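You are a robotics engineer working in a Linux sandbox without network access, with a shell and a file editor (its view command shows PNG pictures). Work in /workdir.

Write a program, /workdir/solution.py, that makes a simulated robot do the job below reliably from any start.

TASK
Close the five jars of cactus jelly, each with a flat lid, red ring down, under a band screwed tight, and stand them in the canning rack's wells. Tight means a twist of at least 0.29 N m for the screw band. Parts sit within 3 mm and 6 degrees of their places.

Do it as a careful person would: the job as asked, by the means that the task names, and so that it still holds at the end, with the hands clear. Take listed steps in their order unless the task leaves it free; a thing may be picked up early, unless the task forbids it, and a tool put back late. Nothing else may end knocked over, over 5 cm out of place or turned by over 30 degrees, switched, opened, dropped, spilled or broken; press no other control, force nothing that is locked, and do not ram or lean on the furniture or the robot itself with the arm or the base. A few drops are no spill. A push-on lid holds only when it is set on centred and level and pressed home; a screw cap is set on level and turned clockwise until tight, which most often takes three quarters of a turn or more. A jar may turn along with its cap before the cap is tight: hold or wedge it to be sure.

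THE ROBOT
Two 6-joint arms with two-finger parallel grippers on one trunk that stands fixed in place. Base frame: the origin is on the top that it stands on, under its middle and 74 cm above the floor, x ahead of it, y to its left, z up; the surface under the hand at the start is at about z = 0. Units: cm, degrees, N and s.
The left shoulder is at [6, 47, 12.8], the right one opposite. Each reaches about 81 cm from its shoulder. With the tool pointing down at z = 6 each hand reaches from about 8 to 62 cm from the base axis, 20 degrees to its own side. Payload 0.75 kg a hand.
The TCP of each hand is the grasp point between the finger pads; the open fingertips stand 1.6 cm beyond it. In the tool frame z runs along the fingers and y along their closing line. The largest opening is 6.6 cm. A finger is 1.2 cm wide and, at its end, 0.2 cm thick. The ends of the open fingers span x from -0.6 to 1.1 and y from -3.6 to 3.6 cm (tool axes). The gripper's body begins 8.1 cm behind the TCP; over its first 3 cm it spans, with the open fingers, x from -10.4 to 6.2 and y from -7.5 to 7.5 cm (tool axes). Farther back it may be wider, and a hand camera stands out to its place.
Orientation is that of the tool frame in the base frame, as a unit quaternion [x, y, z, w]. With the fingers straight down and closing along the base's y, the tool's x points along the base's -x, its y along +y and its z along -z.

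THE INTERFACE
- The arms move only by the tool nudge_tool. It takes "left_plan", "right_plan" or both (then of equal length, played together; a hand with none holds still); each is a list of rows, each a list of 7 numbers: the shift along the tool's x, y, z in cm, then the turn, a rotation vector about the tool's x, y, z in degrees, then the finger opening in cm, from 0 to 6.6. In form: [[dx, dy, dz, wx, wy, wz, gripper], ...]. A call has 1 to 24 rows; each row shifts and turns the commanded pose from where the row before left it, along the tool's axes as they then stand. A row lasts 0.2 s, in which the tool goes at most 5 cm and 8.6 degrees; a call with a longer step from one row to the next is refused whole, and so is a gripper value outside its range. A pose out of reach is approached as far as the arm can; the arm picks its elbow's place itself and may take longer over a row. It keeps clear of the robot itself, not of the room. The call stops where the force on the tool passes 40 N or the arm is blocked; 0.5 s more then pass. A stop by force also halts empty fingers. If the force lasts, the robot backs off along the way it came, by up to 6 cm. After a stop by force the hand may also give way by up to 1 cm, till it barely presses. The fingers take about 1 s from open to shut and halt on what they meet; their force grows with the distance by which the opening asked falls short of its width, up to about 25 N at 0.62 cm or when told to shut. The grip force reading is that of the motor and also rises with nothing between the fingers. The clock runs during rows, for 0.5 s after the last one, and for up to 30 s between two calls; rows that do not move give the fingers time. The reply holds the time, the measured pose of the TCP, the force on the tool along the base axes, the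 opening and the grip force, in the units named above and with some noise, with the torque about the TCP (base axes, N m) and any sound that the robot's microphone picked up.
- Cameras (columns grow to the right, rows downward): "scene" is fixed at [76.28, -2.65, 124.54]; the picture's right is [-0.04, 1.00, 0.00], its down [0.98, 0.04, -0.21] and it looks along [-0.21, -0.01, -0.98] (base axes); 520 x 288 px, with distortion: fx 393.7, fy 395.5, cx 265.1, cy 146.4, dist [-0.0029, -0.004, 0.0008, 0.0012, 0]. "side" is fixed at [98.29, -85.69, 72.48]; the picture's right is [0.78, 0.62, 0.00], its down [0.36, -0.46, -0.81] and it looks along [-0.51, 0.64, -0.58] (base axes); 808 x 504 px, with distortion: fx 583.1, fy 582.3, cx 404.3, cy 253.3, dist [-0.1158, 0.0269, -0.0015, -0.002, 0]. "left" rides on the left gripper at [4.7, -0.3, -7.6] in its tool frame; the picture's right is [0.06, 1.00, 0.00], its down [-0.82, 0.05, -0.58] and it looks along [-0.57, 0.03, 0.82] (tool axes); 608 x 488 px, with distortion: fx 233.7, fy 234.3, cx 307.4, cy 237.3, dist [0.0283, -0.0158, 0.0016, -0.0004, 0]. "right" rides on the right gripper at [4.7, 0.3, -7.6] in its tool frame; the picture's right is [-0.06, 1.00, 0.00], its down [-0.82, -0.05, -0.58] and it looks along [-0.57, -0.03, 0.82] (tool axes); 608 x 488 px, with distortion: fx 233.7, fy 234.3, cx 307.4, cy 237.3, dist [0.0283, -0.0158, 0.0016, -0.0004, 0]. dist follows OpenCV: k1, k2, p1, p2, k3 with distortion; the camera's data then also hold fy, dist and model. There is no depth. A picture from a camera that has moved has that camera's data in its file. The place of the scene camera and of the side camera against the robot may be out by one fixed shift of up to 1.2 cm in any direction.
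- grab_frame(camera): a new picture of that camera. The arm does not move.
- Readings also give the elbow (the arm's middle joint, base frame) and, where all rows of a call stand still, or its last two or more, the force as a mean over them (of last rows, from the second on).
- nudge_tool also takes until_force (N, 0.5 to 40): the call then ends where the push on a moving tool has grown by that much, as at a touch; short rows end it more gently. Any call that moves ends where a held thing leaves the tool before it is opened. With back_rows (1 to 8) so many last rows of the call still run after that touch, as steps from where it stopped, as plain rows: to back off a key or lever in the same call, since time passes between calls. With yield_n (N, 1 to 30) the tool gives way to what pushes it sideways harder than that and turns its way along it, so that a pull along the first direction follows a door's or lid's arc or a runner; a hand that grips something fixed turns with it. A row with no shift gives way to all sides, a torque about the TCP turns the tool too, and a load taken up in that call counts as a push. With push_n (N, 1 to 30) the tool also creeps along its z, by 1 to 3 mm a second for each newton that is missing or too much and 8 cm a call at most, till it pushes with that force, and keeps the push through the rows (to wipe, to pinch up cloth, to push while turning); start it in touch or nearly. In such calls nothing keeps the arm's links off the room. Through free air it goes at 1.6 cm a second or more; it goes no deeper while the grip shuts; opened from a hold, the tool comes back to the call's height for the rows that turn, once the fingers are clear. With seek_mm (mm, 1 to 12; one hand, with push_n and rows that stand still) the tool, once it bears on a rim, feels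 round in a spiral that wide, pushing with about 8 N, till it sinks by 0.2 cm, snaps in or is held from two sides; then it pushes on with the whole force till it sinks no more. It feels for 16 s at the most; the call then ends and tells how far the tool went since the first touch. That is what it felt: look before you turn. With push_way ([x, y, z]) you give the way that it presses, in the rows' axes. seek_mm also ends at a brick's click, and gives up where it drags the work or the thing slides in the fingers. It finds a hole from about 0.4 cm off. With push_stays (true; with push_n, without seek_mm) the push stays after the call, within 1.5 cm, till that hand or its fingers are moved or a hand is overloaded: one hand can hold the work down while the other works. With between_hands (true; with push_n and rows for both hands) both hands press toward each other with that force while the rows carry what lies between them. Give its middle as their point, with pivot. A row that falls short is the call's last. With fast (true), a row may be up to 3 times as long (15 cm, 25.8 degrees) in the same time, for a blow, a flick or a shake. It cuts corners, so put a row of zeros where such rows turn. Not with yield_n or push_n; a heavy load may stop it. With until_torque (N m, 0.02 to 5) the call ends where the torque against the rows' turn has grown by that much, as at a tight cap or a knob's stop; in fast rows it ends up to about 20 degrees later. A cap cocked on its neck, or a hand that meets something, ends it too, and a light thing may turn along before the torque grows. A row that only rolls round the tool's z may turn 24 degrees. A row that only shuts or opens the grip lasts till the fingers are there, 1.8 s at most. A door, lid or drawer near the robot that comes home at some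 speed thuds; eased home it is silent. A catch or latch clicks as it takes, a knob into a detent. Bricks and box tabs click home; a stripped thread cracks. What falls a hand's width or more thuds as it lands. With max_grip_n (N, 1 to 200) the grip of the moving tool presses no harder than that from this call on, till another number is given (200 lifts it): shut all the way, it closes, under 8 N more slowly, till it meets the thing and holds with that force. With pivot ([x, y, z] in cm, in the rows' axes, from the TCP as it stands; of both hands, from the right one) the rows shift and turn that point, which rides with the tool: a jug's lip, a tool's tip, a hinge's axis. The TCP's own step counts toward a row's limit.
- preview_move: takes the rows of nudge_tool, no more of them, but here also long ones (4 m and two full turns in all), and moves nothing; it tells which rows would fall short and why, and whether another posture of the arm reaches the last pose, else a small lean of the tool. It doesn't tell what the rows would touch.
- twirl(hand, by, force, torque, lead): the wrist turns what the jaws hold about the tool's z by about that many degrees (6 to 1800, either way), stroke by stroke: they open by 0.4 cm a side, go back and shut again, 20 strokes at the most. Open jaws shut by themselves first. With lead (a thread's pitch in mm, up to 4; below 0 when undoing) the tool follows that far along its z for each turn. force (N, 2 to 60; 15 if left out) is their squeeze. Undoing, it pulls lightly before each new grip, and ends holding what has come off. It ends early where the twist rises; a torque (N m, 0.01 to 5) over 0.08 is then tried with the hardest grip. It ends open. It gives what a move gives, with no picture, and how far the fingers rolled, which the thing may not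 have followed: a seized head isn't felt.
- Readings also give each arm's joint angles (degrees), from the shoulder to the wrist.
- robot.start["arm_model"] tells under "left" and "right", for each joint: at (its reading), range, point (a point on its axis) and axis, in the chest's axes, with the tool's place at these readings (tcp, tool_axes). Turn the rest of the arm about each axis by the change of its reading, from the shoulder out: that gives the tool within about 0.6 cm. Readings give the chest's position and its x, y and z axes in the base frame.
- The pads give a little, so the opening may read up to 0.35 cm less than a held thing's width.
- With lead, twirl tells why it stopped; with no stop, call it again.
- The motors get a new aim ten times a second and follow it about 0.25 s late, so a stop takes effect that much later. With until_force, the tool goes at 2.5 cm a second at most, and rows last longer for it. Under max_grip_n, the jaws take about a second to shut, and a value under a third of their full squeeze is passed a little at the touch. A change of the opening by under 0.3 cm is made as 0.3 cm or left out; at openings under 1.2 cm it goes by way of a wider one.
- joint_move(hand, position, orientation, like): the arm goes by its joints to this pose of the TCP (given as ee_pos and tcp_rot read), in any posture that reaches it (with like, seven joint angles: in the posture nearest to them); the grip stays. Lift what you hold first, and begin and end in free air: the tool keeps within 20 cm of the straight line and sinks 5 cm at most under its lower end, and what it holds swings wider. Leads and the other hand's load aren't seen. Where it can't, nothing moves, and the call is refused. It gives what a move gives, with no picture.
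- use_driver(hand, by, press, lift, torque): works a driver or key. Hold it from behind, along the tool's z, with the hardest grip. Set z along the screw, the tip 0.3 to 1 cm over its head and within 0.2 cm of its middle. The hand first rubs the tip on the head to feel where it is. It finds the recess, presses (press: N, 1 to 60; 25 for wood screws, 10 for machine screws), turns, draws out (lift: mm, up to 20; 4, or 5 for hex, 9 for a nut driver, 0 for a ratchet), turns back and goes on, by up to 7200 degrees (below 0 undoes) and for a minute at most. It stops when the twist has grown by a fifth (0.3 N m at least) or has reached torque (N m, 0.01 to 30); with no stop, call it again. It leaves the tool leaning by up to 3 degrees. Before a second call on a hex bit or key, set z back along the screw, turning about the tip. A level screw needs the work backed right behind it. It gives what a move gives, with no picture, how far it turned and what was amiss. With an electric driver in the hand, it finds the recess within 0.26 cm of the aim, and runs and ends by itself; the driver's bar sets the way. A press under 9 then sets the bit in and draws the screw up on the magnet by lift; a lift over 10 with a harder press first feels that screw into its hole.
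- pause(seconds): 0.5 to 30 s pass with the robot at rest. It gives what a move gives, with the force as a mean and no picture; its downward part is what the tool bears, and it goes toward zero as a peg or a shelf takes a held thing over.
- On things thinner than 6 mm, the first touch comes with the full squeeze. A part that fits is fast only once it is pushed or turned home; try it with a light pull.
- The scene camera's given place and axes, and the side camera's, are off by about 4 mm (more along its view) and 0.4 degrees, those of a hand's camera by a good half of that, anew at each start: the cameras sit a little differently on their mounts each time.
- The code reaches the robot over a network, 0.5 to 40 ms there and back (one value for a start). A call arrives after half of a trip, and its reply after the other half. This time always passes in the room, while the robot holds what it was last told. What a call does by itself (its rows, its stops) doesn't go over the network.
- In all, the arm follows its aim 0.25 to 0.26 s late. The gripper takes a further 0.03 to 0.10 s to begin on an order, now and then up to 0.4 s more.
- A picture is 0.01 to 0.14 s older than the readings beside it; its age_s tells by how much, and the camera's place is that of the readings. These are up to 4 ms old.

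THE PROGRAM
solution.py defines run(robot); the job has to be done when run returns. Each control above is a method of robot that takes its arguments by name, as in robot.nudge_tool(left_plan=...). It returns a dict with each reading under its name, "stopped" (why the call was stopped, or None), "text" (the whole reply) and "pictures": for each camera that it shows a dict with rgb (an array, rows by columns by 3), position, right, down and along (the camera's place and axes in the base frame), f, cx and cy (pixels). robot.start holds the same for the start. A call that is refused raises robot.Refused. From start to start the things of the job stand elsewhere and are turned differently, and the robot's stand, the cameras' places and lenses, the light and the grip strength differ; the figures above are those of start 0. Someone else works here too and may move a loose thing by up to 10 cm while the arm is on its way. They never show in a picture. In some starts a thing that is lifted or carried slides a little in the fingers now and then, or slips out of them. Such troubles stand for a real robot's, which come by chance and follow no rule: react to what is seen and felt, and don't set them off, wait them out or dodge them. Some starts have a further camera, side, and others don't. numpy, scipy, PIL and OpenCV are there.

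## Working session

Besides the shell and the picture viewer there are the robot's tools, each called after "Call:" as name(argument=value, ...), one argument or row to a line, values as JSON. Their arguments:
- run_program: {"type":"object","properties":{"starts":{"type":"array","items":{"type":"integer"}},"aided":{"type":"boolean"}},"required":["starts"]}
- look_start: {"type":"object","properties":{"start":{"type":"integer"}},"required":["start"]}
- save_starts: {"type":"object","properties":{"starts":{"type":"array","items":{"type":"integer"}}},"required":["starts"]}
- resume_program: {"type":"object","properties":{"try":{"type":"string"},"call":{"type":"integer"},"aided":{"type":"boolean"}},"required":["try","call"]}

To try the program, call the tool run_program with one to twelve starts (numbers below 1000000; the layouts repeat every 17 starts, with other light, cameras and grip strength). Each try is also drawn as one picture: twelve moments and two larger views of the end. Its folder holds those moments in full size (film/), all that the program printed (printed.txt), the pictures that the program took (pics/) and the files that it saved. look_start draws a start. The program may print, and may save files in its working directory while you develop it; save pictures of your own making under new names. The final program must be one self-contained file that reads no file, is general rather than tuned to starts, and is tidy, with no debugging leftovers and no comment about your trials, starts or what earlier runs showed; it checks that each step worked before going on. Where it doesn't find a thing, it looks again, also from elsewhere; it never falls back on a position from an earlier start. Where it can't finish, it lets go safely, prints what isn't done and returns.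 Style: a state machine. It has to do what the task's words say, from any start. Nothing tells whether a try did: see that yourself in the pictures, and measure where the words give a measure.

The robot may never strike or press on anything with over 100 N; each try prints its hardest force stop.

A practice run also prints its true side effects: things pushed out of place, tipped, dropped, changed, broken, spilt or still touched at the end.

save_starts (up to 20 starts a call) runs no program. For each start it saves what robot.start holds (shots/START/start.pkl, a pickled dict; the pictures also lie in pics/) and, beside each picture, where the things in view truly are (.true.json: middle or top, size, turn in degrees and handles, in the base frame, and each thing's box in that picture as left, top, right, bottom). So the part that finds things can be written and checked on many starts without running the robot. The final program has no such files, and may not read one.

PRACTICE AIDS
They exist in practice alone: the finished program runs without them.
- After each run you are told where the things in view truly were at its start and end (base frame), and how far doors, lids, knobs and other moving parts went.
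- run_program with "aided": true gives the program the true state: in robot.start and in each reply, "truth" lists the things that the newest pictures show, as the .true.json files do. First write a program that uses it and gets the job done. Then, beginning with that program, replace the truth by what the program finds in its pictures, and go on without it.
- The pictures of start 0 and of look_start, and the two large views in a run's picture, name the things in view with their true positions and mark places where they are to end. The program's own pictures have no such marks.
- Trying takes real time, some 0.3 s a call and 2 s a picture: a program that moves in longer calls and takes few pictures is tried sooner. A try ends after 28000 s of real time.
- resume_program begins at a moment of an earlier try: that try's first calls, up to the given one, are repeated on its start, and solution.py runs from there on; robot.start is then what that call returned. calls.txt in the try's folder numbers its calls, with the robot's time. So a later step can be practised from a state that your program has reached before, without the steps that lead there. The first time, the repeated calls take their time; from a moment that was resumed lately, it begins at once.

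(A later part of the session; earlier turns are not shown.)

```bash
cd /workdir && ls && wc -l src/*.py && cat src/f_job.py
```

```text
__pycache__
an1.py
an2.py
an3.py
an4.py
an5.py
an6.py
build.py
ctl.py
dev.py
dv.sh
e1.py
e10.py
e11.py
e12.py
e2.py
e20.py
e3.py
e4.py
e5.py
e6.py
e7.py
e8.py
e9.py
ed.py
exp.py
kin.py
ld.py
lib.py
log.txt
mont.py
off.py
old
p.py
p1.py
p2.py
p3.py
p4.py
p5.py
p6.py
pics
plot.py
runs
shots
solution.py
src
start0
t1.py
t10.py
t11.py
t12.py
t13.py
t14.py
t15.py
t16.py
t17.py
t18.py
t19.py
t2.py
t20.py
t21.py
t22.py
t3.py
t30.py
t31.py
t32.py
t33.py
t34.py
t35.py
t36.py
t37.py
t38.py
t39.py
t4.py
t40.py
t41.py
t42.py
t43.py
t44.py
t45.py
t5.py
t50.py
t51.py
t52.py
t53.py
t54.py
t55.py
t56.py
t57.py
t58.py
t59.py
t6.py
t60.py
t61.py
t62.py
t63.py
t64.py
t65.py
t66.py
t67.py
t68.py
t69.py
t7.py
t70.py
t71.py
t72.py
t73.py
t74.py
t75.py
t76.py
t77.py
t78.py
t79.py
t8.py
t80.py
t81.py
t9.py
vis.py
w
    92 src/a_base.py
   420 src/b_vision.py
   451 src/c_arm.py
    82 src/d_find.py
   159 src/e_room.py
   923 src/f_job.py
    58 src/z_dev.py
  2185 total


# ---------------------------------------------------------------- the job

JAR_HEIGHT, CLOSED_HEIGHT = BULK["jar"][1], BULK["closed jar"][1]
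LID_RISE = 0.19  # a seated lid's top above the rim
BAND_RISE = 1.3  # a band's top above the rim, when it is well round the lid and not yet on the thread
JAR_WEIGHT, LID_SQUEEZE, SWIVEL_SQUEEZE = 4.0, 9.0, 9.0  # N
KINDS = ("jar", "lid", "band")  # in the order in which they are put together
TIGHT, MOST_STROKES = 0.29, 8  # N m, and tries to reach it
MOST_TROUBLES, MOST_SETBACKS = 40, 8  # in all, and without any progress between them
NECK_GRIP, LYING_GRIP, BAND_GRIP = 0.75, 1.7, 1.7  # from the top of an open jar, of a lying one and of a closed one
RAISED_PITCH = 42.0
ROOT_PITCHES, YAWS = (32.0, 44.0, 54.0, 62.0, 70.0), (0, 10, -10, 20, -20, 30, -30)
# Views for calibration: ahead, aside, distance, pitch, roll and yaw.
VIEWS = [(-6, -6, 28, 0, 0, 0), (-4, 6, 26, 0, 60, 0), (0, 0, 24, 5, 130, 0), (0, -3, 24, 10, 60, 0), (8, 0, 26, 30, 0, 0),
         (0, -3, 24, 15, -60, 0), (-2, 2, 24, 5, -130, 0), (-3, -2, 22, 22, -55, 35), (-2, -3, 22, 28, 0, -30)]
# Where missing parts are looked for, from the middle of the mat or the board: ahead, and outward.
SEARCH = [(-3, 0), (-22, 14), (-24, -3), (-6, 20), (10, 20), (8, -9), (8, 9), (-12, -9), (0, -22), (-12, -24)]


class Grip:
    """Where a point of the tool goes, counted from the top of a part, and how the tool is turned.

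    Its stops are the places that it passes there: how far ahead, and how far up."""

    def __init__(self, point, offset, r, stops=((0.0, 0.0), (0.0, 3.0))):
        self.point, self.offset, self.r = point, offset, r
        self.ahead = unit(cross(r[:, 1], UP))
        self.stops = [offset + ahead * self.ahead + up * UP for ahead, up in stops]


def lid_grips(yaw, normal, height):
    """A lid is wider than the fingertips open, so they come down beyond its middle and draw back round it."""
    for off, pitch in itertools.product((0, 20, -20, 40, -40), (40, 32, 46, 22)):
        tilt = swing(UP, normal)
        r = tilt @ attitude(yaw + off, pitch)
        depth = np.clip(height - 3.3 * abs(r[2, 1]) + 0.05, 0.3, 1.25)
        beyond_middle = max((depth - 0.1) * np.tan((pitch + 11.3) * RADIAN) + 0.15, 0.8 + 0.55 * (depth - 0.3))
        yield Grip(HEEL, tilt @ (beyond_middle * heading(yaw + off) - depth * UP), r, ((0.0, 0.0), (1.7, 0.0), (1.7, 3.0)))


def band_grips(yaw, normal):
    """A band is pinched by its wall."""
    for off, pitch, side in itertools.product((0, 25, -25, 50, -50), (15, 3, 27), (1, -1)):
        r = swing(UP, normal) @ attitude(yaw + off, pitch)
        yield Grip(PAD, -side * 3.25 * r[:, 1] - (0.55 - 0.5 * np.sin(pitch * RADIAN)) * normal, r)


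def neck_grips(yaw, pitch):
    return [Grip(WAIST, -NECK_GRIP * UP, attitude(yaw + off, pitch), ((0.0, 0.0), (0.0, 3.2))) for off in YAWS]


def lying_grips(jar):
    """The fingers come down before the mouth, as low as they can, and slide onto the neck."""
    for bank, pitch in itertools.product((0, 3, -3, 7, -7, 13, -13, 19, -19), (8, 0, 16)):
        r = turn(jar.normal, bank) @ attitude(bearing(jar.normal), pitch)
        low = min(3.3 * abs(r[2, 1]) - 0.7, 0.0)
        yield Grip(WAIST, -LYING_GRIP * jar.normal, r, ((2.1, 4.2), (2.1, 1.9), (2.1, low), (0.0, low), (0.0, 0.0)))


def raisings(jar, grip, goal, last_yaw):
    """Ways to stand a lying jar up, as places of its neck and attitudes: round its foot, off the table, and round to a goal."""
    yaw, across, swivel = bearing(jar.normal), grip.r[:, 1], angle_between(grip.r[:, 2], -jar.normal) - RAISED_PITCH
    edge, nearest = jar.foot + 0.6 * jar.normal + 3.39 * cross(across, jar.normal), wrap(last_yaw - yaw)
    arc = [edge + turn(across, -swivel * k / 3) @ (jar.centre + grip.offset - edge) for k in (1, 2, 3)]
    for by, share in itertools.product((nearest, nearest - np.copysign(360, nearest)), (0, 0.2, 0.4)):
        places = [at_height(arc[-1], jar.centre[2] + 7.6), *np.linspace(at_height(arc[-1], goal[2]), goal, 4)]
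        turns = [attitude(yaw + by * part, RAISED_PITCH) for part in np.linspace(share, 1, 5)]
        yield [(at, grip.r) for at in arc] + list(zip(places, turns))


def root_grips(yaw, pitch):
    """A closed jar is wider than the fingertips open, so they come down beyond it and their roots take its band."""
    return [Grip(ROOT, -BAND_GRIP * UP, attitude(yaw + off, pitch), ((0.0, 0.0), (0.0, 4.6))) for off in YAWS]


def crowding(gap):
    """The cost of having no more room than this."""
    return np.exp(-1.5 * np.maximum(gap, -5.0))


def levelled(r, held):
    """The tool's axes, turned so that what it holds is level."""
    return swing(r @ held.normal, UP) @ r


def seen_well(part, quality=0.4):
    return part.quality > quality and part.shown > 0.3


class Work(Part):
    """The jar that is being closed: the kind of part that is uppermost on it, and how far its band has been turned."""

    def __init__(self, centre, closed=False):
        super().__init__("jar", centre)
        self.top, self.strokes, self.tight = "band" if closed else "jar", int(closed), closed


class Job:
    """The states of the job. Each does one step, checks it, and gives the state that comes next."""

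    def __init__(self, robot):
        self.link, self.room = Link(robot), Room()
        self.arms = self.left, self.right = [Arm(self.link, hand, self.room) for hand in ("left", "right")]
        self.map_room(robot.start)
        self.busy = self.left  # the arm that worked last
        self.station = None  # the spot of the mat where the jars are closed
        self.work = None
        self.stowed = {}  # the closed jars, by their wells
        self.tried = []  # the ways to the rack that have been begun with the jar in work
        self.free_twists = []  # what it takes to turn a band that is still loose
        self.troubles = self.setbacks = self.slack_bands = 0

    def run(self, state):
        while state:
            checkpoint(self, state)  # DEV
            try:
                state = state()
            except Trouble as trouble:
                state = self.recover(trouble)

    @property
    def change(self):
        """A step that has failed is tried again from another side."""
        return (0, 0, 12, -12, 22, -22)[self.setbacks % 6]

    # ------------------------------------------------------------ looking

    def make_way_for(self, arm):
        """One arm works at a time; the other waits on its own side."""
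        (self.left if arm is self.right else self.right).park()
        self.busy = arm
        return arm

    def map_room(self, reply=None):
        reply = reply or self.link.call("grab_frame", camera="scene")
        self.room.fit(Shot(reply["pictures"]["scene"]), [arm.shoulder for arm in self.arms])

    def domain(self, arm):
        """The fixture that an arm takes its parts from, and their kinds."""
        return (self.room.mat, ("lid", "band")) if arm is self.left else (self.room.board, ("jar",))

    def loose(self, kind):
        return [part for part in self.room.of_kind(kind) if part is not self.work]

    def missing(self, kind):
        """How many parts of a kind must be lying loose without being known."""
        used = self.work is not None and KINDS.index(kind) <= KINDS.index(self.work.top)
        held = sum(arm.held.kind in (kind, "closed jar") for arm in self.arms if arm.held)
        lying = len(self.loose("lying jar")) if kind == "jar" else 0
        return WELLS - len(self.stowed) - used - held - lying - len(self.loose(kind))

    def notice(self, shot, kinds):
        """Takes note of the loose parts that a picture shows near by. One too many is one that has been moved."""
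        self.room.hide_card(shot)
        taken = [jar for jar in (self.work, *self.stowed.values()) if jar]
        found = [part for part in parts_in(shot, kinds, USUAL_TOP[kinds[0]] - 0.5) if part.shown > 0.55
                 and size(part.centre - shot.origin) < 40 and all(apart(part.centre, jar.centre) > 6 for jar in taken)
                 and (part.kind != "jar" or abs(part.foot[2] - self.room.floor(part.foot)) < 1.5)]
        new = [part for part in found if all(apart(part.centre, known.centre) > 3.5 for known in self.loose(part.kind))]
        for part in found:
            self.room.learn(part)
        for part in new:
            tell(self, "new", part)  # DEV
            unseen = [known for known in self.loose(part.kind) if known not in found and apart(known.centre, part.centre) < 12]
            if unseen and self.missing(part.kind) < 0:
                self.room.forget(min(unseen, key=lambda known: apart(known.centre, part.centre)))
        if "jar" in kinds and self.missing("jar") > 0:
            shot = shot.copy()
            for jar in (*taken, *self.loose("jar")):
                shot.hide_ahead(jar.outline(), 3)
            for jar in lying_jars_in(shot, self.room.floor):
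                tell(self, "new", jar)  # DEV
                self.room.learn(jar)

    def search(self, arm):
        """Looks over an arm's side of the top, from place after place, till all its parts are known."""
        fixture, kinds = self.domain(arm)
        for ahead, outward in SEARCH:
            if max(map(self.missing, kinds)) > 0:
                place = fixture.world([ahead, outward * np.sign(arm.shoulder[1]), USUAL_TOP[kinds[0]] - 1])
                if shot := self.make_way_for(arm).try_view(place, 22, 10 if ahead > -20 else -4, yaw=self.change):
                    self.notice(shot, kinds)

    def calibrate(self, arm):
        """Learns the errors of an arm's readings, and where its parts are. Gives the rack's turn."""
        room, (fixture, kinds) = self.room, self.domain(arm)
        axes = turn(UP, arm.facing(fixture.origin))
        middle = at_height(arm.shoulder, USUAL_TOP[kinds[0]]) + min(apart(arm.shoulder, fixture.origin), 45) * axes[:, 0]
        shots = [arm.view(middle + axes @ [ahead, aside, 0], *pose, study_fingers=True) for ahead, aside, *pose in VIEWS]
        for shot in shots:
            room.hide_card(shot)
        adjust(arm, shots, kinds)
        rack = room.rack
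        for distance, pitch in ((24, 25), (20, 46)):
            shot = arm.view(at_height(rack.origin, WELL_HEIGHT), distance, pitch)
            rack = find_rack(shot, rack, 4.0)
            for k, well in wells_in(shot, rack).items():
                arm.note(shot, ("well", k), wells_of(rack)[k] - rack.origin + room.rack.origin, well)
        places = arm.model.calibrate()
        wells = {key[1]: at for key, at in places.items() if key[0] == "well"}
        if len(wells) < 3:
            raise Trouble("the rack's wells are not seen")
        log("calibrated", arm.hand, len(arm.model.sightings), arm.model.error, arm.model.fitness, len(wells), rack.yaw)  # DEV
        arm.park()
        for key, at in places.items():
            if key[0] in kinds:
                room.learn(Part(key[0], at))
        return rack_through(wells, np.ones(len(wells)), rack).yaw

    def examine(self, shot, part, reach=2.5):
        """Finds a part again in a picture from close by. Where it is gone, notes what is seen instead."""
        found = locate_tilted(shot, locate(shot, part.kind, part.centre, part.normal, reach, 0.6 * reach, 8.0))
        self.room.forget(part)
        tell(self, "examine", found)  # DEV
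        if seen_well(found) and abs(found.centre[2] - part.centre[2]) < 1.8:
            if reach < 2 or kind_by_colour(shot, found.centre, found.normal) in (part.kind, None):
                return self.room.learn(found)
        self.notice(shot, ("jar",) if part.kind == "jar" else ("lid", "band"))
        raise Trouble(f"the {part.kind} is not where it was")

    def measure_hold(self, arm, shot):
        """Finds how a part sits in the fingers, where it may have slid or swivelled, and masks it in the picture."""
        (p, r), held, fits = shot.tool, arm.held, []
        guess = held.moved(p, r)
        searches = [partial(locate_held, shot, held, 0.6, 6), partial(locate_held, shot, held, 1.5, 36)]
        if held.kind in ("lid", "band"):
            searches.insert(0, lambda: locate(shot, held.kind, guess.centre, guess.normal, 1.2, 0.8, 10.0).moved(-r.T @ p, r.T))
        for search in searches:
            found = search()
            log("hold", found.kind, "q %.2f %.2f" % (found.quality, found.shown), "moved", r @ (found.centre - held.centre), "%.1f" % angle_between(found.normal, held.normal), "w", arm.width, arm.read("finger_force"), "ahead/up", ((r @ (found.centre - HEEL)) @ np.array([cross(r[:, 1], UP), UP]).T), arm.touches(found))  # DEV
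            fits += [found] if seen_well(found, 0.3) and arm.touches(found) else []
            if fits and fits[-1].quality > 0.45:
                break
        if fits:
            arm.held = max(fits, key=lambda fit: fit.quality - 0.04 * size(fit.centre - held.centre))
            tell(self, "hold", arm.held.moved(p, r))  # DEV
            shot.hide(arm.held.moved(p, r).outline(), 4)
        return bool(fits)

    def check_hold(self, arm):
        shot = arm.look()
        if not (arm.gripping and (self.measure_hold(arm, shot) or arm.load)):
            raise Trouble(f"the {arm.held.kind} does not sit in the fingers as it should")
        return shot

    def top_of_work(self, arm):
        """The part that is uppermost on the jar in work, which may have been moved."""
        jar, others = self.work, [*self.stowed.values(), *self.loose("jar")]
        for distance, pitch in ((15, 20), (26, 15)):
            shot = arm.view(jar.centre, distance, pitch, yaw=self.change)
            self.room.hide_card(shot)
            tops = [top for top in parts_in(shot, KINDS, jar.centre[2] + 0.4) if abs(top.centre[2] - jar.centre[2]) < 2.5
                    and apart(top.centre, jar.centre) < 12 and all(apart(top.centre, other.centre) > 5 for other in others)]
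            if tops:
                top = min(tops, key=lambda top: apart(top.centre, jar.centre))
                log("work shows", top.kind, "off %.2f rise %.2f lean %.1f" % (apart(top.centre, jar.centre), top.centre[2] - jar.centre[2], top.lean))  # DEV
< truncated lines 387-760 >
....lower_on_jar(LID_RISE + 0.1, 1.4)
        self.leave(arm)
        return self.inspect_station

    def take_band(self, band=None, then=None):
        def grips(band):
            return band_grips(arm.facing(band.centre) + self.change, band.normal)

        arm = self.left
        band, grip = self.choose("band", band, grips)
        arm.travel(PAD, band.centre + 4.5 * UP + 0.5 * grip.ahead, grip.r)
        band = self.recheck(band)
        arm.opening = 2.6
        grip = self.best_grip(arm, [band], grips, self.under(band))[1]
        arm.travel(PAD, band.centre + grip.offset + 2 * band.normal, grip.r, (band, *self.under(band)), exact=0.12)
        arm.put(PAD, band.centre + grip.offset, step=0.6, exact=0.08)
        if not 0.4 < arm.fingers(0.0) < 1.3:
            log("w", arm.width)  # DEV
            raise Trouble("the fingers have missed the band's wall")
        self.room.forget(band)
        arm.hold(band)
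        arm.shift(3 * UP, step=1.0)
        self.check_hold(arm)
        return then or (self.inspect_station if self.under(band) else self.set_band)

    def set_band(self):
        """A band fits the lid closely. Where its wall comes to rest on the lid, it is lifted and tried a little to one side."""
        arm = self.left
        for beside in (0 * UP, 0 * UP, *0.13 * spokes(UP, 3)):
            self.over_jar("lid")
            self.lower_on_jar(BAND_RISE, 0.8, beside)
            self.check_hold(arm)
            log("set", beside, arm.carried.centre - self.work.centre, "%.1f" % arm.carried.lean, arm.read("contact_force"))  # DEV
            if arm.carried.foot[2] + 3.45 * np.sin(arm.carried.lean * RADIAN) < self.work.centre[2] + LID_RISE - 0.22:
                self.leave(arm)
                return self.inspect_station
            arm.shift(1.6 * UP, step=0.5, learn=False)
        raise Trouble("the band catches on the lid")

    def tighten(self, band):
        """One stroke of the wrist. Where the fingertips have slid on a band that is down, they take a firmer hold."""
        jar = self.work
        if jar.strokes >= MOST_STROKES:
            jar.tight, self.slack_bands = True, self.slack_bands + 1
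            return self.inspect_closed_jar
        down = jar.strokes > 1 and band.centre[2] - jar.centre[2] < 0.65
        stroke = (WedgedStroke if down and jar.strokes % 4 else Stroke)(self.left, band, not jar.strokes, self.free_twists)
        stroke.press()
        jar.strokes += 1
        jar.tight = stroke.turn()
        return self.inspect_station

    # ------------------------------------------------------------ standing it in the rack

    def take_closed_jar(self, well, arm, pitch):
        self.tried.append((well, arm, pitch))
        self.make_way_for(arm).open()
        self.check_rack(arm, well)
        jar = Part("closed jar", self.work.centre + (CLOSED_HEIGHT - JAR_HEIGHT) * UP)
        grip = self.best_grip(arm, [jar], lambda jar: root_grips(arm.facing(jar.centre), pitch), (self.work, self.room.rack))[1]
        clear = max(grip.r[2] @ (ROOT - PAD), 0.0)
        for back, up, reach in ((6.0, 5.0, 2.0), (0.07 * (pitch - 30), 2.5, 0.8)):
            arm.travel(ROOT, jar.centre - back * grip.ahead + (clear + up) * UP, grip.r, [self.work], exact=0.15)
            band = locate(arm.look(), "band", jar.centre, UP, reach, 0.4 * reach, 2.0)
            log("closed", band.centre - jar.centre, "q %.2f %.2f" % (band.quality, band.shown))  # DEV
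            if not seen_well(band):
                raise Trouble("the closed jar is not where it was")
            jar.centre = band.centre
        arm.put(ROOT, jar.centre + (clear + 0.3) * UP, step=0.7, exact=0.06)
        arm.put(ROOT, jar.centre + 0.3 * UP, step=0.35, exact=0.1)
        arm.put(ROOT, jar.centre + grip.offset, step=0.3)
        log("at", arm.pose[0] + arm.pose[1] @ ROOT - jar.centre - grip.offset, arm.read("contact_force"))  # DEV
        if not 5.9 < arm.fingers(5.0) < 6.5:
            log("w", arm.width)  # DEV
            raise Trouble("the fingers have missed the closed jar")
        self.room.forget(self.work)
        self.work = None
        arm.hold(jar, JAR_WEIGHT)
        arm.held.centre -= EY * arm.held.centre[1]
        arm.shift(4.2 * UP, step=0.6)
        return partial(self.stow, arm, well, pitch)

    def check_rack(self, arm, well):
        """Measures the rack from where the hand will come to this well; if it has been moved, finds it again."""
        room, free = self.room, [k for k in range(WELLS) if k not in self.stowed]
        for distance, pitch, yaw in ((19, 35, 0), (22, 40, 15), (16, 45, -15)):
            shot = arm.view(wells_of(room.rack)[well], distance, pitch, yaw=yaw + self.change)
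            for jar in (self.work, *self.stowed.values()):
                shot.hide(jar.outline(), 3)
            wells = wells_in(shot, room.rack, free)
            if well in wells or len(wells) > 2:
                break
        else:
            self.move_rack(find_rack(arm.view(at_height(room.rack.origin, WELL_HEIGHT), 30, 20), room.rack, 11.0))
            raise Trouble("the well is not where it was")
        before = wells_of(room.rack)[well]  # DEV
        self.move_rack(rack_through({k: ring.centre for k, ring in wells.items()},
                                    [ring.quality * (2 if k == well else 1) for k, ring in wells.items()], room.rack))
        log("well", well, wells_of(room.rack)[well], "moved", wells_of(room.rack)[well] - before, well in wells and wells[well].centre - wells_of(room.rack)[well], {k: round(float(w.quality), 2) for k, w in wells.items()})  # DEV

    def move_rack(self, rack):
        self.room.rack = rack
        for well, jar in self.stowed.items():
            jar.centre = self.jar_in(well).centre

    def stow(self, arm, well, pitch):
        """The jar hides its ring from the camera, so the hand feels whether it goes in, and tries beside if not."""
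        ring, foot = wells_of(self.room.rack)[well], arm.held.foot
        held, arm.held = arm.held, None
        grip = self.best_grip(arm, [self.jar_in(well)], lambda jar: root_grips(arm.facing(ring), pitch), [self.room.rack])[1]
        arm.held = held
        arm.travel(foot, ring + 2.0 * UP, levelled(grip.r, held))
        for ahead, aside in ((0.1, 0), (0.6, 0), (-0.35, 0), (0.1, 0.55), (0.1, -0.55), (1.1, 0)):
            beside = ahead * grip.ahead + aside * cross(UP, grip.ahead)
            arm.put(foot, ring + beside + 0.8 * UP, step=0.5, exact=0.07)
            arm.put(foot, ring + beside - 1.5 * UP, step=0.3, learn=False)
            log("probe", beside, "foot", arm.carried.foot - ring, "F", arm.read("contact_force"), arm.width)  # DEV
            if arm.carried.foot[2] < ring[2] - 0.7:
                break
            arm.shift(2.3 * UP, step=0.5, learn=False)
        else:
            raise Trouble("the jar does not go into its ring")
        spot = at_height(arm.carried.foot, RACK_FLOOR)
        arm.put(foot, spot - 0.2 * UP, step=0.3, learn=False)
        log("down", arm.carried.foot - spot, "F", arm.read("contact_force"))  # DEV
        self.work = self.room.learn(Work(spot + JAR_HEIGHT * UP, closed=True))
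        self.leave(arm)
        return self.inspect_closed_jar

    def inspect_closed_jar(self):
        """Sees where the closed jar stands. Once it is in its well, looks over the station for the next."""
        band = self.top_of_work(self.busy)[0]
        if band.lean > 6:
            raise Trouble("the closed jar stands askew")
        self.work.centre = band.centre - (CLOSED_HEIGHT - JAR_HEIGHT) * UP
        stands_in = next((well for well in range(WELLS) if apart(band.centre, self.jar_in(well).centre) < 1.0
                          and abs(band.centre[2] - self.jar_in(well).centre[2]) < 0.5), None)
        well, arm, pitch = self.next_move(Part("closed jar", band.centre), stands_in)
        if well != stands_in:
            return partial(self.take_closed_jar, well, arm, pitch)
        self.stowed[well] = self.room.learn(self.jar_in(well))
        self.work, self.tried, self.setbacks = None, [], 0
        if len(self.stowed) < WELLS:
            self.notice(self.busy.view(self.station, 26, 20), ("lid", "band"))
        return self.next_step

    # ------------------------------------------------------------ troubles, and the end

    def recover(self, trouble):
        print("Trouble:", trouble)
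        self.troubles, self.setbacks = self.troubles + 1, self.setbacks + 1
        if HALT: return None  # DEV
        if self.troubles > MOST_TROUBLES + 3 or self.setbacks > MOST_SETBACKS + 3:
            for arm in self.arms:
                arm.release()
            return self.report
        return self.regroup

    def regroup(self):
        """Gets the hands clear, finds out what they still hold, and picks the job up from there."""
        for arm in self.arms:
            if arm.held and not arm.gripping:
                if arm.held.kind == "closed jar":
                    foot = arm.carried.foot
                    self.work = self.room.learn(Work(at_height(foot, self.room.floor(foot) + JAR_HEIGHT), closed=True))
                arm.held, arm.load = None, 0.0
            arm.withdraw()
        given_up = self.troubles > MOST_TROUBLES or self.setbacks > MOST_SETBACKS
        for arm in self.arms:
            if arm.load:
                return partial(self.bring_jar, arm)
        if self.left.held and (given_up or self.setbacks > 3):
            return self.put_aside
        if given_up:
            return self.finish
        if self.station is None:
            return self.survey
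        return self.inspect_closed_jar if self.work and self.work.tight else self.take_stock

    def take_stock(self):
        if self.work:
            self.work.top = self.top_of_work(self.make_way_for(self.left))[0].kind
        for arm in self.arms:
            self.search(arm)
        return self.next_step

    def finish(self):
        if self.left.held:
            self.put_aside()
        for arm in (self.busy, *self.arms):
            arm.park()
        return self.report

    def report(self):
        undone = WELLS - len(self.stowed)
        print(f"Not done: {undone} of the jars do not stand closed in the rack." if undone else "All jars stand closed in the rack.")
        if self.slack_bands:
            print(f"Not done: {self.slack_bands} of the bands did not reach the twist that counts as tight.")


class Stroke:
    """Turns a band by friction: the open fingertips press on its flange while the wrist rolls."""

    POINT, OPENING, DEPTH = np.array([0.2, 0.0, TIP_Z]), 6.25, 0.0
    FIRST, LAST, LIGHT, FIRM = -162.0, 160.0, 18.0, 28.0

    def __init__(self, arm, band, loose, free_twists):
        self.arm, self.centre, self.yaw = arm, band.centre, arm.facing(band.centre)
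        self.loose, self.free_twists = loose, free_twists
        self.roll, self.force, self.lopsided = self.FIRST, 0.0, 0.0
        self.shift, self.tilt, self.miss = np.zeros((3, 3))

    @property
    def free_twist(self):
        return np.median(self.free_twists or 0.15)

    def command(self, roll, force):
        arm, r = self.arm, to_matrix(self.tilt) @ attitude(self.yaw, 0.0, roll)
        near = arm.q + np.eye(6)[5] * (self.roll - roll) * np.sign(arm.model.axes[5, 2])
        q = arm.model.solve(self.centre + self.shift - r @ self.POINT, r, near, self.POINT)[0]
        return q + arm.lead(q, np.array([0, 1, 1, 0, 0, 0]) * min(force / 4, 1), force)

    def step(self, by, force):
        """Rolls on, then trims the pose by what is felt. Gives the twist against the roll."""
        arm, count = self.arm, max(2, int(abs(by) / 8) + 1)
        commands = [self.command(self.roll + by * k / count, self.force + (force - self.force) * k / count) for k in range(1, count + 1)]
        arm.send(commands + commands[-1:] * 3)
        self.roll, self.force = self.roll + by, force
        (p, r), torque = arm.pose, arm.read("ft_torque")
        self.miss, self.lopsided = p + r @ self.POINT - self.centre, torque @ r[:, 0]
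        self.tilt += 0.3 * r[:, 0] * self.lopsided
        self.shift = np.r_[self.shift[:2] - 0.3 * self.miss[:2], self.miss[2]]
        log("  roll %4d %2d" % (self.roll, force), "e", self.miss, "F", arm.read("contact_force"), "T", torque @ r, "w %.2f" % arm.width, angles(self))  # DEV
        return -float(torque @ r[:, 2])

    def press(self):
        arm, r = self.arm, attitude(self.yaw, 0.0, self.FIRST)
        arm.travel(self.POINT, self.centre + 3 * UP, r, exact=0.15)
        band = locate(arm.look(), "band", self.centre, UP, 1.0, 0.5, 3.0)
        log("band", band.centre - self.centre, band.quality)  # DEV
        if not seen_well(band):
            raise Trouble("the band is not where it was")
        self.centre = band.centre
        arm.fingers(self.OPENING)
        arm.put(self.POINT, self.centre + 0.6 * UP, step=0.8, exact=0.06)
        arm.put(self.POINT, self.centre - self.DEPTH * UP, step=0.2, learn=False)
        self.step(0, 8.0)
        self.step(0, self.LIGHT)

    def lift(self):
        self.step(0, 0.0)
        self.arm.put(self.POINT, self.centre + 3 * UP, attitude(self.yaw, 0.0, self.roll), step=1.0)

    def turn(self):
        """Tells whether the band is tight. Where it gets stiff, the hand goes on in short steps and presses harder."""
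        stiff = []
        while self.roll < self.LAST and size(self.miss[:2]) < 0.65 and len(stiff) < 10:
            twist = self.step(min(10 if stiff else 30, self.LAST - self.roll), self.FIRM if stiff else self.LIGHT)
            if self.loose and self.roll < self.FIRST + 130:
                self.free_twists.append(twist)
            else:
                stiff = [*stiff, twist - self.free_twist] if twist > self.free_twist + 0.12 else []
            if len(stiff) > 3 and np.median(stiff[-4:]) > TIGHT + 0.05:
                break
        self.lift()
        log("twists", np.array(stiff), self.free_twist)  # DEV
        return len(stiff) > 3 and np.median(stiff[-4:]) > TIGHT


class WedgedStroke(Stroke):
    """The fingertips press on the lid, inside the flange, and are spread against the flange's edge."""

    POINT, OPENING, DEPTH = PAD, 4.6, 0.2

    def turn(self):
        twists = []
        for count in range(10):
            self.step(3, self.FIRM)
            if count and abs(self.lopsided) < 0.35:
                self.arm.fingers(6.0)
                while len(twists) < 14 and self.arm.width < 5.3 and size(self.miss[:2]) < 0.65 and np.sum(np.array(twists) > TIGHT + 0.03) < 4:
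                    twists.append(self.step(6, self.FIRM) - self.free_twist)
                self.arm.fingers(self.OPENING)
                break
        self.lift()
        log("twists wedged", np.array(twists), self.free_twist)  # DEV
        return np.sum(np.array(twists) > TIGHT) > 1


def run(robot):
    job = Job(robot)
    job.run(job.survey)
```

```bash
cd /workdir && sed -n 225,450p src/f_job.py
```

```text
        (p, r), held, fits = shot.tool, arm.held, []
        guess = held.moved(p, r)
        searches = [partial(locate_held, shot, held, 0.6, 6), partial(locate_held, shot, held, 1.5, 36)]
        if held.kind in ("lid", "band"):
            searches.insert(0, lambda: locate(shot, held.kind, guess.centre, guess.normal, 1.2, 0.8, 10.0).moved(-r.T @ p, r.T))
        for search in searches:
            found = search()
            log("hold", found.kind, "q %.2f %.2f" % (found.quality, found.shown), "moved", r @ (found.centre - held.centre), "%.1f" % angle_between(found.normal, held.normal), "w", arm.width, arm.read("finger_force"), "ahead/up", ((r @ (found.centre - HEEL)) @ np.array([cross(r[:, 1], UP), UP]).T), arm.touches(found))  # DEV
            fits += [found] if seen_well(found, 0.3) and arm.touches(found) else []
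            if fits and fits[-1].quality > 0.45:
                break
        if fits:
            arm.held = max(fits, key=lambda fit: fit.quality - 0.04 * size(fit.centre - held.centre))
            tell(self, "hold", arm.held.moved(p, r))  # DEV
            shot.hide(arm.held.moved(p, r).outline(), 4)
        return bool(fits)

    def check_hold(self, arm):
        shot = arm.look()
        if not (arm.gripping and (self.measure_hold(arm, shot) or arm.load)):
            raise Trouble(f"the {arm.held.kind} does not sit in the fingers as it should")
        return shot

    def top_of_work(self, arm):
        """The part that is uppermost on the jar in work, which may have been moved."""
        jar, others = self.work, [*self.stowed.values(), *self.loose("jar")]
        for distance, pitch in ((15, 20), (26, 15)):
            shot = arm.view(jar.centre, distance, pitch, yaw=self.change)
            self.room.hide_card(shot)
            tops = [top for top in parts_in(shot, KINDS, jar.centre[2] + 0.4) if abs(top.centre[2] - jar.centre[2]) < 2.5
                    and apart(top.centre, jar.centre) < 12 and all(apart(top.centre, other.centre) > 5 for other in others)]
            if tops:
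                top = min(tops, key=lambda top: apart(top.centre, jar.centre))
                log("work shows", top.kind, "off %.2f rise %.2f lean %.1f" % (apart(top.centre, jar.centre), top.centre[2] - jar.centre[2], top.lean))  # DEV
                tell(self, "top", top)  # DEV
                return top, shot
        if self.setbacks > 3:
            self.room.forget(self.work)
            self.work = None
        raise Trouble("the jar in work is not seen")

    # ------------------------------------------------------------ planning

    def room_for(self, arm, part, grip, spare=()):
        """How much room an arm has in a grip, and on the last bit of the way to it."""
        postures = [arm.posture(grip.point, part.centre + stop, grip.r) for stop in grip.stops]
        return min(-np.inf if q is None else min(arm.room_at(q, (part, *spare)), arm.ease(q)) for q in postures)

    def best_grip(self, arm, parts, grips, spare=(), enough=0.75 * BERTH):
        """The first of these parts and its grips that has enough room, or else the one with the most."""
        tried = []
        for part in parts:
            for grip in grips(part):
                tried.append((self.room_for(arm, part, grip, spare), part, grip))
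                if tried[-1][0] > enough:
                    return part, grip
        gap, part, grip = max(tried, key=lambda option: option[0], default=(-1, None, None))
        log("  ! little room", arm.hand, "%.2f" % gap)  # DEV
        if gap < 0:
            raise Trouble(f"the {arm.hand} hand has no room to take the next part" if tried else "a part is missing")
        return part, grip

    def jar_in(self, well):
        return Part("closed jar", at_height(wells_of(self.room.rack)[well], RACK_FLOOR + CLOSED_HEIGHT))

    def waiting_jars(self):
        """The open jars in the order in which they are taken: those that crowd the rack go first."""
        return sorted(self.loose("jar"), key=lambda jar: apart(jar.centre, self.room.rack.origin))

    def gaps_round(self, jar):
        """By arm and pitch, the room in each grip on a closed jar: to the card, each well's jar and each waiting jar."""
        others, tables = [*map(self.jar_in, range(WELLS)), *self.waiting_jars()], {}
        for arm, pitch in itertools.product((self.left, self.right), ROOT_PITCHES):
            table = [np.full(1 + len(others), -np.inf)]
            for grip in root_grips(arm.facing(jar.centre), pitch):
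                postures = [arm.posture(grip.point, jar.centre + stop, grip.r) for stop in grip.stops]
                if all(q is not None for q in postures):
                    points = np.vstack([arm.bulk(q) for q in postures])
                    gaps = [self.room.card_distance(points) - 0.5, *(other.distance(points).min() + 0.3 for other in others)]
                    table.append(np.minimum(gaps, min(map(arm.ease, postures))))
            tables[arm, pitch] = np.array(table)
        return tables

    def next_move(self, closed_jar, stands_in):
        """Plans the least crowded way to fill the rack, and gives its first move: the well, the arm and its pitch.

        A jar that neither arm can take all the way is handed over in a well that both reach."""
        free, waiting = set(range(WELLS)) - set(self.stowed), 1 + WELLS + np.arange(len(self.waiting_jars()))
        places = {well: self.gaps_round(self.jar_in(well)) for well in free}
        places.update(here=self.gaps_round(closed_jar), station=self.gaps_round(Part("closed jar", self.station + CLOSED_HEIGHT * UP)))

        @cache
        def move(source, well, filled):
            standing = [0, *(1 + k for k in (*self.stowed, *filled)), *waiting[len(filled):]]
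            costs = {way: 0.15 + 0.3 * (way[1] / 70) ** 6 + 0.6 * (source == "here") * self.tried.count((well, *way))
                     + sum(crowding(places[end][way][:, standing].min(1).max()) for end in (source, well)) for way in places[well]}
            way = min(costs, key=costs.get)
            return 0.0 if source == "here" and well == stands_in else costs[way], well, *way

        def filling(well, filled):
            source = "station" if filled else "here"
            ways = [[move(source, well, filled)]] + [[move(source, via, filled), move(via, well, filled)] for via in free - filled - {well, stands_in if not filled else None}]
            return min(ways, key=cost)

        def cost(moves):
            return sum(step[0] for step in moves)

        plan = min(([step for n, well in enumerate(order) for step in filling(well, frozenset(order[:n]))]
                    for order in itertools.permutations(free)), key=cost)
        log("plan", [("%.2f" % c, w, a.hand[0], int(p)) for c, w, a, p in plan])  # DEV
        return plan[0][1:]

    def room_to_deliver(self, arm, spot, pitch):
        jar = Part("jar", spot + JAR_HEIGHT * UP)
        return max(self.room_for(arm, jar, grip, self.room.parts) for grip in neck_grips(arm.facing(spot), pitch)[:5])

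    def station_cost(self, spot):
        if self.left.posture(PAD, spot + 17 * UP, attitude(self.left.facing(spot))) is None:
            return np.inf
        lids = sorted(apart(lid.centre, spot) for lid in self.loose("lid")) + [np.inf] * 2
        gaps = [2 * (lids[0] - 6.5), lids[1] - 10.5, max(self.room_to_deliver(self.right, spot, pitch) for pitch in (45, 50))]
        return crowding(np.array(gaps)).sum() + 0.1 * len(self.bands_near(spot))

    def bands_near(self, spot):
        return [band for band in self.loose("band") if apart(band.centre, spot) < 8.5]

    def free_spot(self, arm):
        """The spot of an arm's mat or board with the most room round it."""
        fixture, extent, room, reach = (self.room.mat, MAT_SIZE, 11.0, 42) if arm is self.left else (self.room.board, BOARD_SIZE, 18.0, 48)
        spots = fixture.world(box(*np.outer(np.array(extent) / 2 - 4.6, [-1, 1]), (MAT_TOP, MAT_TOP)))
        others = [self.station, self.station + 2 * EY, self.room.rack.origin, *(part.middle for part in self.room.parts)]
        return max(spots, key=lambda spot: min(room, *(apart(spot, at) for at in others)) - 0.03 * abs(apart(spot, arm.shoulder) - reach))

    def carrying_attitude(self, arm, place):
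        """The tool's axes for setting down what it holds, from the side that has room; level, if it can be held so."""
        r = arm.pose[1] if arm.held.kind == "closed jar" else levelled(arm.pose[1], arm.held)
        yaw = arm.facing(place) - bearing(cross(r[:, 1], UP))
        top = place + BULK[arm.held.kind][1] * UP
        held, arm.held = arm.held, None
        gaps = {off: arm.room_at(arm.posture(held.centre, top, turn(UP, yaw + off) @ r), [self.work]) for off in (*YAWS, 40, -40)}
        arm.held = held
        return turn(UP, yaw + max(gaps, key=lambda off: min(gaps[off], BERTH))) @ r

    # ------------------------------------------------------------ getting ready

    def survey(self):
        for arm in (self.right, self.left):
            arm.park()
        self.map_room()
        before, yaws = self.room.rack.origin, [self.calibrate(arm) for arm in self.arms]
        self.map_room()
        if apart(before, self.room.rack.origin) > 1.0:
            raise Trouble("the rack has been moved")
        self.room.rack = Spot(*self.room.rack.origin[:2], yaws[-1])
        log("rack", self.room.rack.origin, yaws)  # DEV
        for arm in (self.right, self.left):
            self.search(arm)
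        return self.choose_station

    def choose_station(self):
        """The jars are closed near the corner of the mat that both hands reach; the mat keeps them from turning."""
        corner = np.array([3.8, 3.8, 0.0]) - np.array([*MAT_SIZE, 0.0]) / 2
        spots = [self.room.mat.world(corner + [x, y, MAT_TOP]) for x in (0, 1.5, 3.5, 6) for y in (0, 2)]
        self.station = min(spots, key=self.station_cost)
        log("station", self.station, len(self.room.parts))  # DEV
        return self.next_step

    def next_step(self):
        """Goes on with the jar in work, or else makes room for the next one and fetches it."""
        if self.work:
            return self.inspect_station
        if len(self.stowed) == WELLS:
            return self.finish
        if not self.loose("jar"):
            return self.stand_up if self.loose("lying jar") else self.look_for_jars
        if self.left.held and self.left.held.kind == "band":
            return self.put_aside
        for band in self.bands_near(self.station):
            if not self.left.held:
                return partial(self.take_band, band, self.put_aside)
        crowded = any(apart(lid.centre, self.station) < 14 for lid in self.loose("lid"))
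        return self.take_lid if crowded and not self.left.held else self.take_jar

    def set_down(self, arm, spot):
        """Stands what an arm holds on a spot and takes the hand away. Gives the part as it then stands."""
        def top(r):
            return spot - UP * ((np.vstack([arm.held.outline(), FINGER]) - arm.held.centre) @ r[2]).min()

        kind, r = arm.held.kind, self.carrying_attitude(arm, spot)
        arm.travel(arm.held.centre, top(r) + 3 * UP, r)
        if kind != "closed jar" and self.measure_hold(arm, arm.look()):
            r = levelled(r, arm.held)
        arm.put(arm.held.centre, top(r) + 0.6 * UP, r, step=0.8, exact=0.2)
        arm.put(arm.held.centre, top(r) + (0.1 - 0.09 * arm.load) * UP, step=0.25, learn=False)
        self.leave(arm)
        return Part(kind, spot + BULK[kind][1] * UP)

    def leave(self, arm):
        """Lets go of what has been set down, and takes the fingers off it the way they came."""
        held, ahead = arm.held, unit(cross(arm.aim[1][:, 1], UP))
        if arm.load:
            arm.load = 0.0
            arm.shift(0.1 * UP, learn=False)
        arm.let_go(2.0 if held.kind == "band" else OPEN)
        if held.kind == "lid":
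            arm.shift(-min(0.4, arm.pose[0][2] + arm.pose[1][2] @ HEEL - self.room.floor(arm.pose[0])) * UP, step=0.3, learn=False)
        arm.shift(1.5 * (ahead if held.kind == "lid" else UP), step=0.5, learn=False)
        arm.shift(3.2 * UP, step=0.9)
        if held.kind == "lid" and arm.fingers(5.6, force=LID_SQUEEZE) > 5.9:
            arm.held = held
            raise Trouble("the lid has stayed in the fingers")

    def put_aside(self):
        self.room.learn(self.set_down(self.make_way_for(self.left), self.free_spot(self.left)))
        return self.next_step

    # ------------------------------------------------------------ the open jar

    def look_for_jars(self):
        self.search(self.right)
        if not self.loose("jar") and not self.loose("lying jar"):
            raise Trouble("no further jar is seen")
        return self.next_step

    def stand_up(self):
        """A lying jar is taken lightly by its neck and swivels as that is raised. Then it is gripped and stood on the board."""
```

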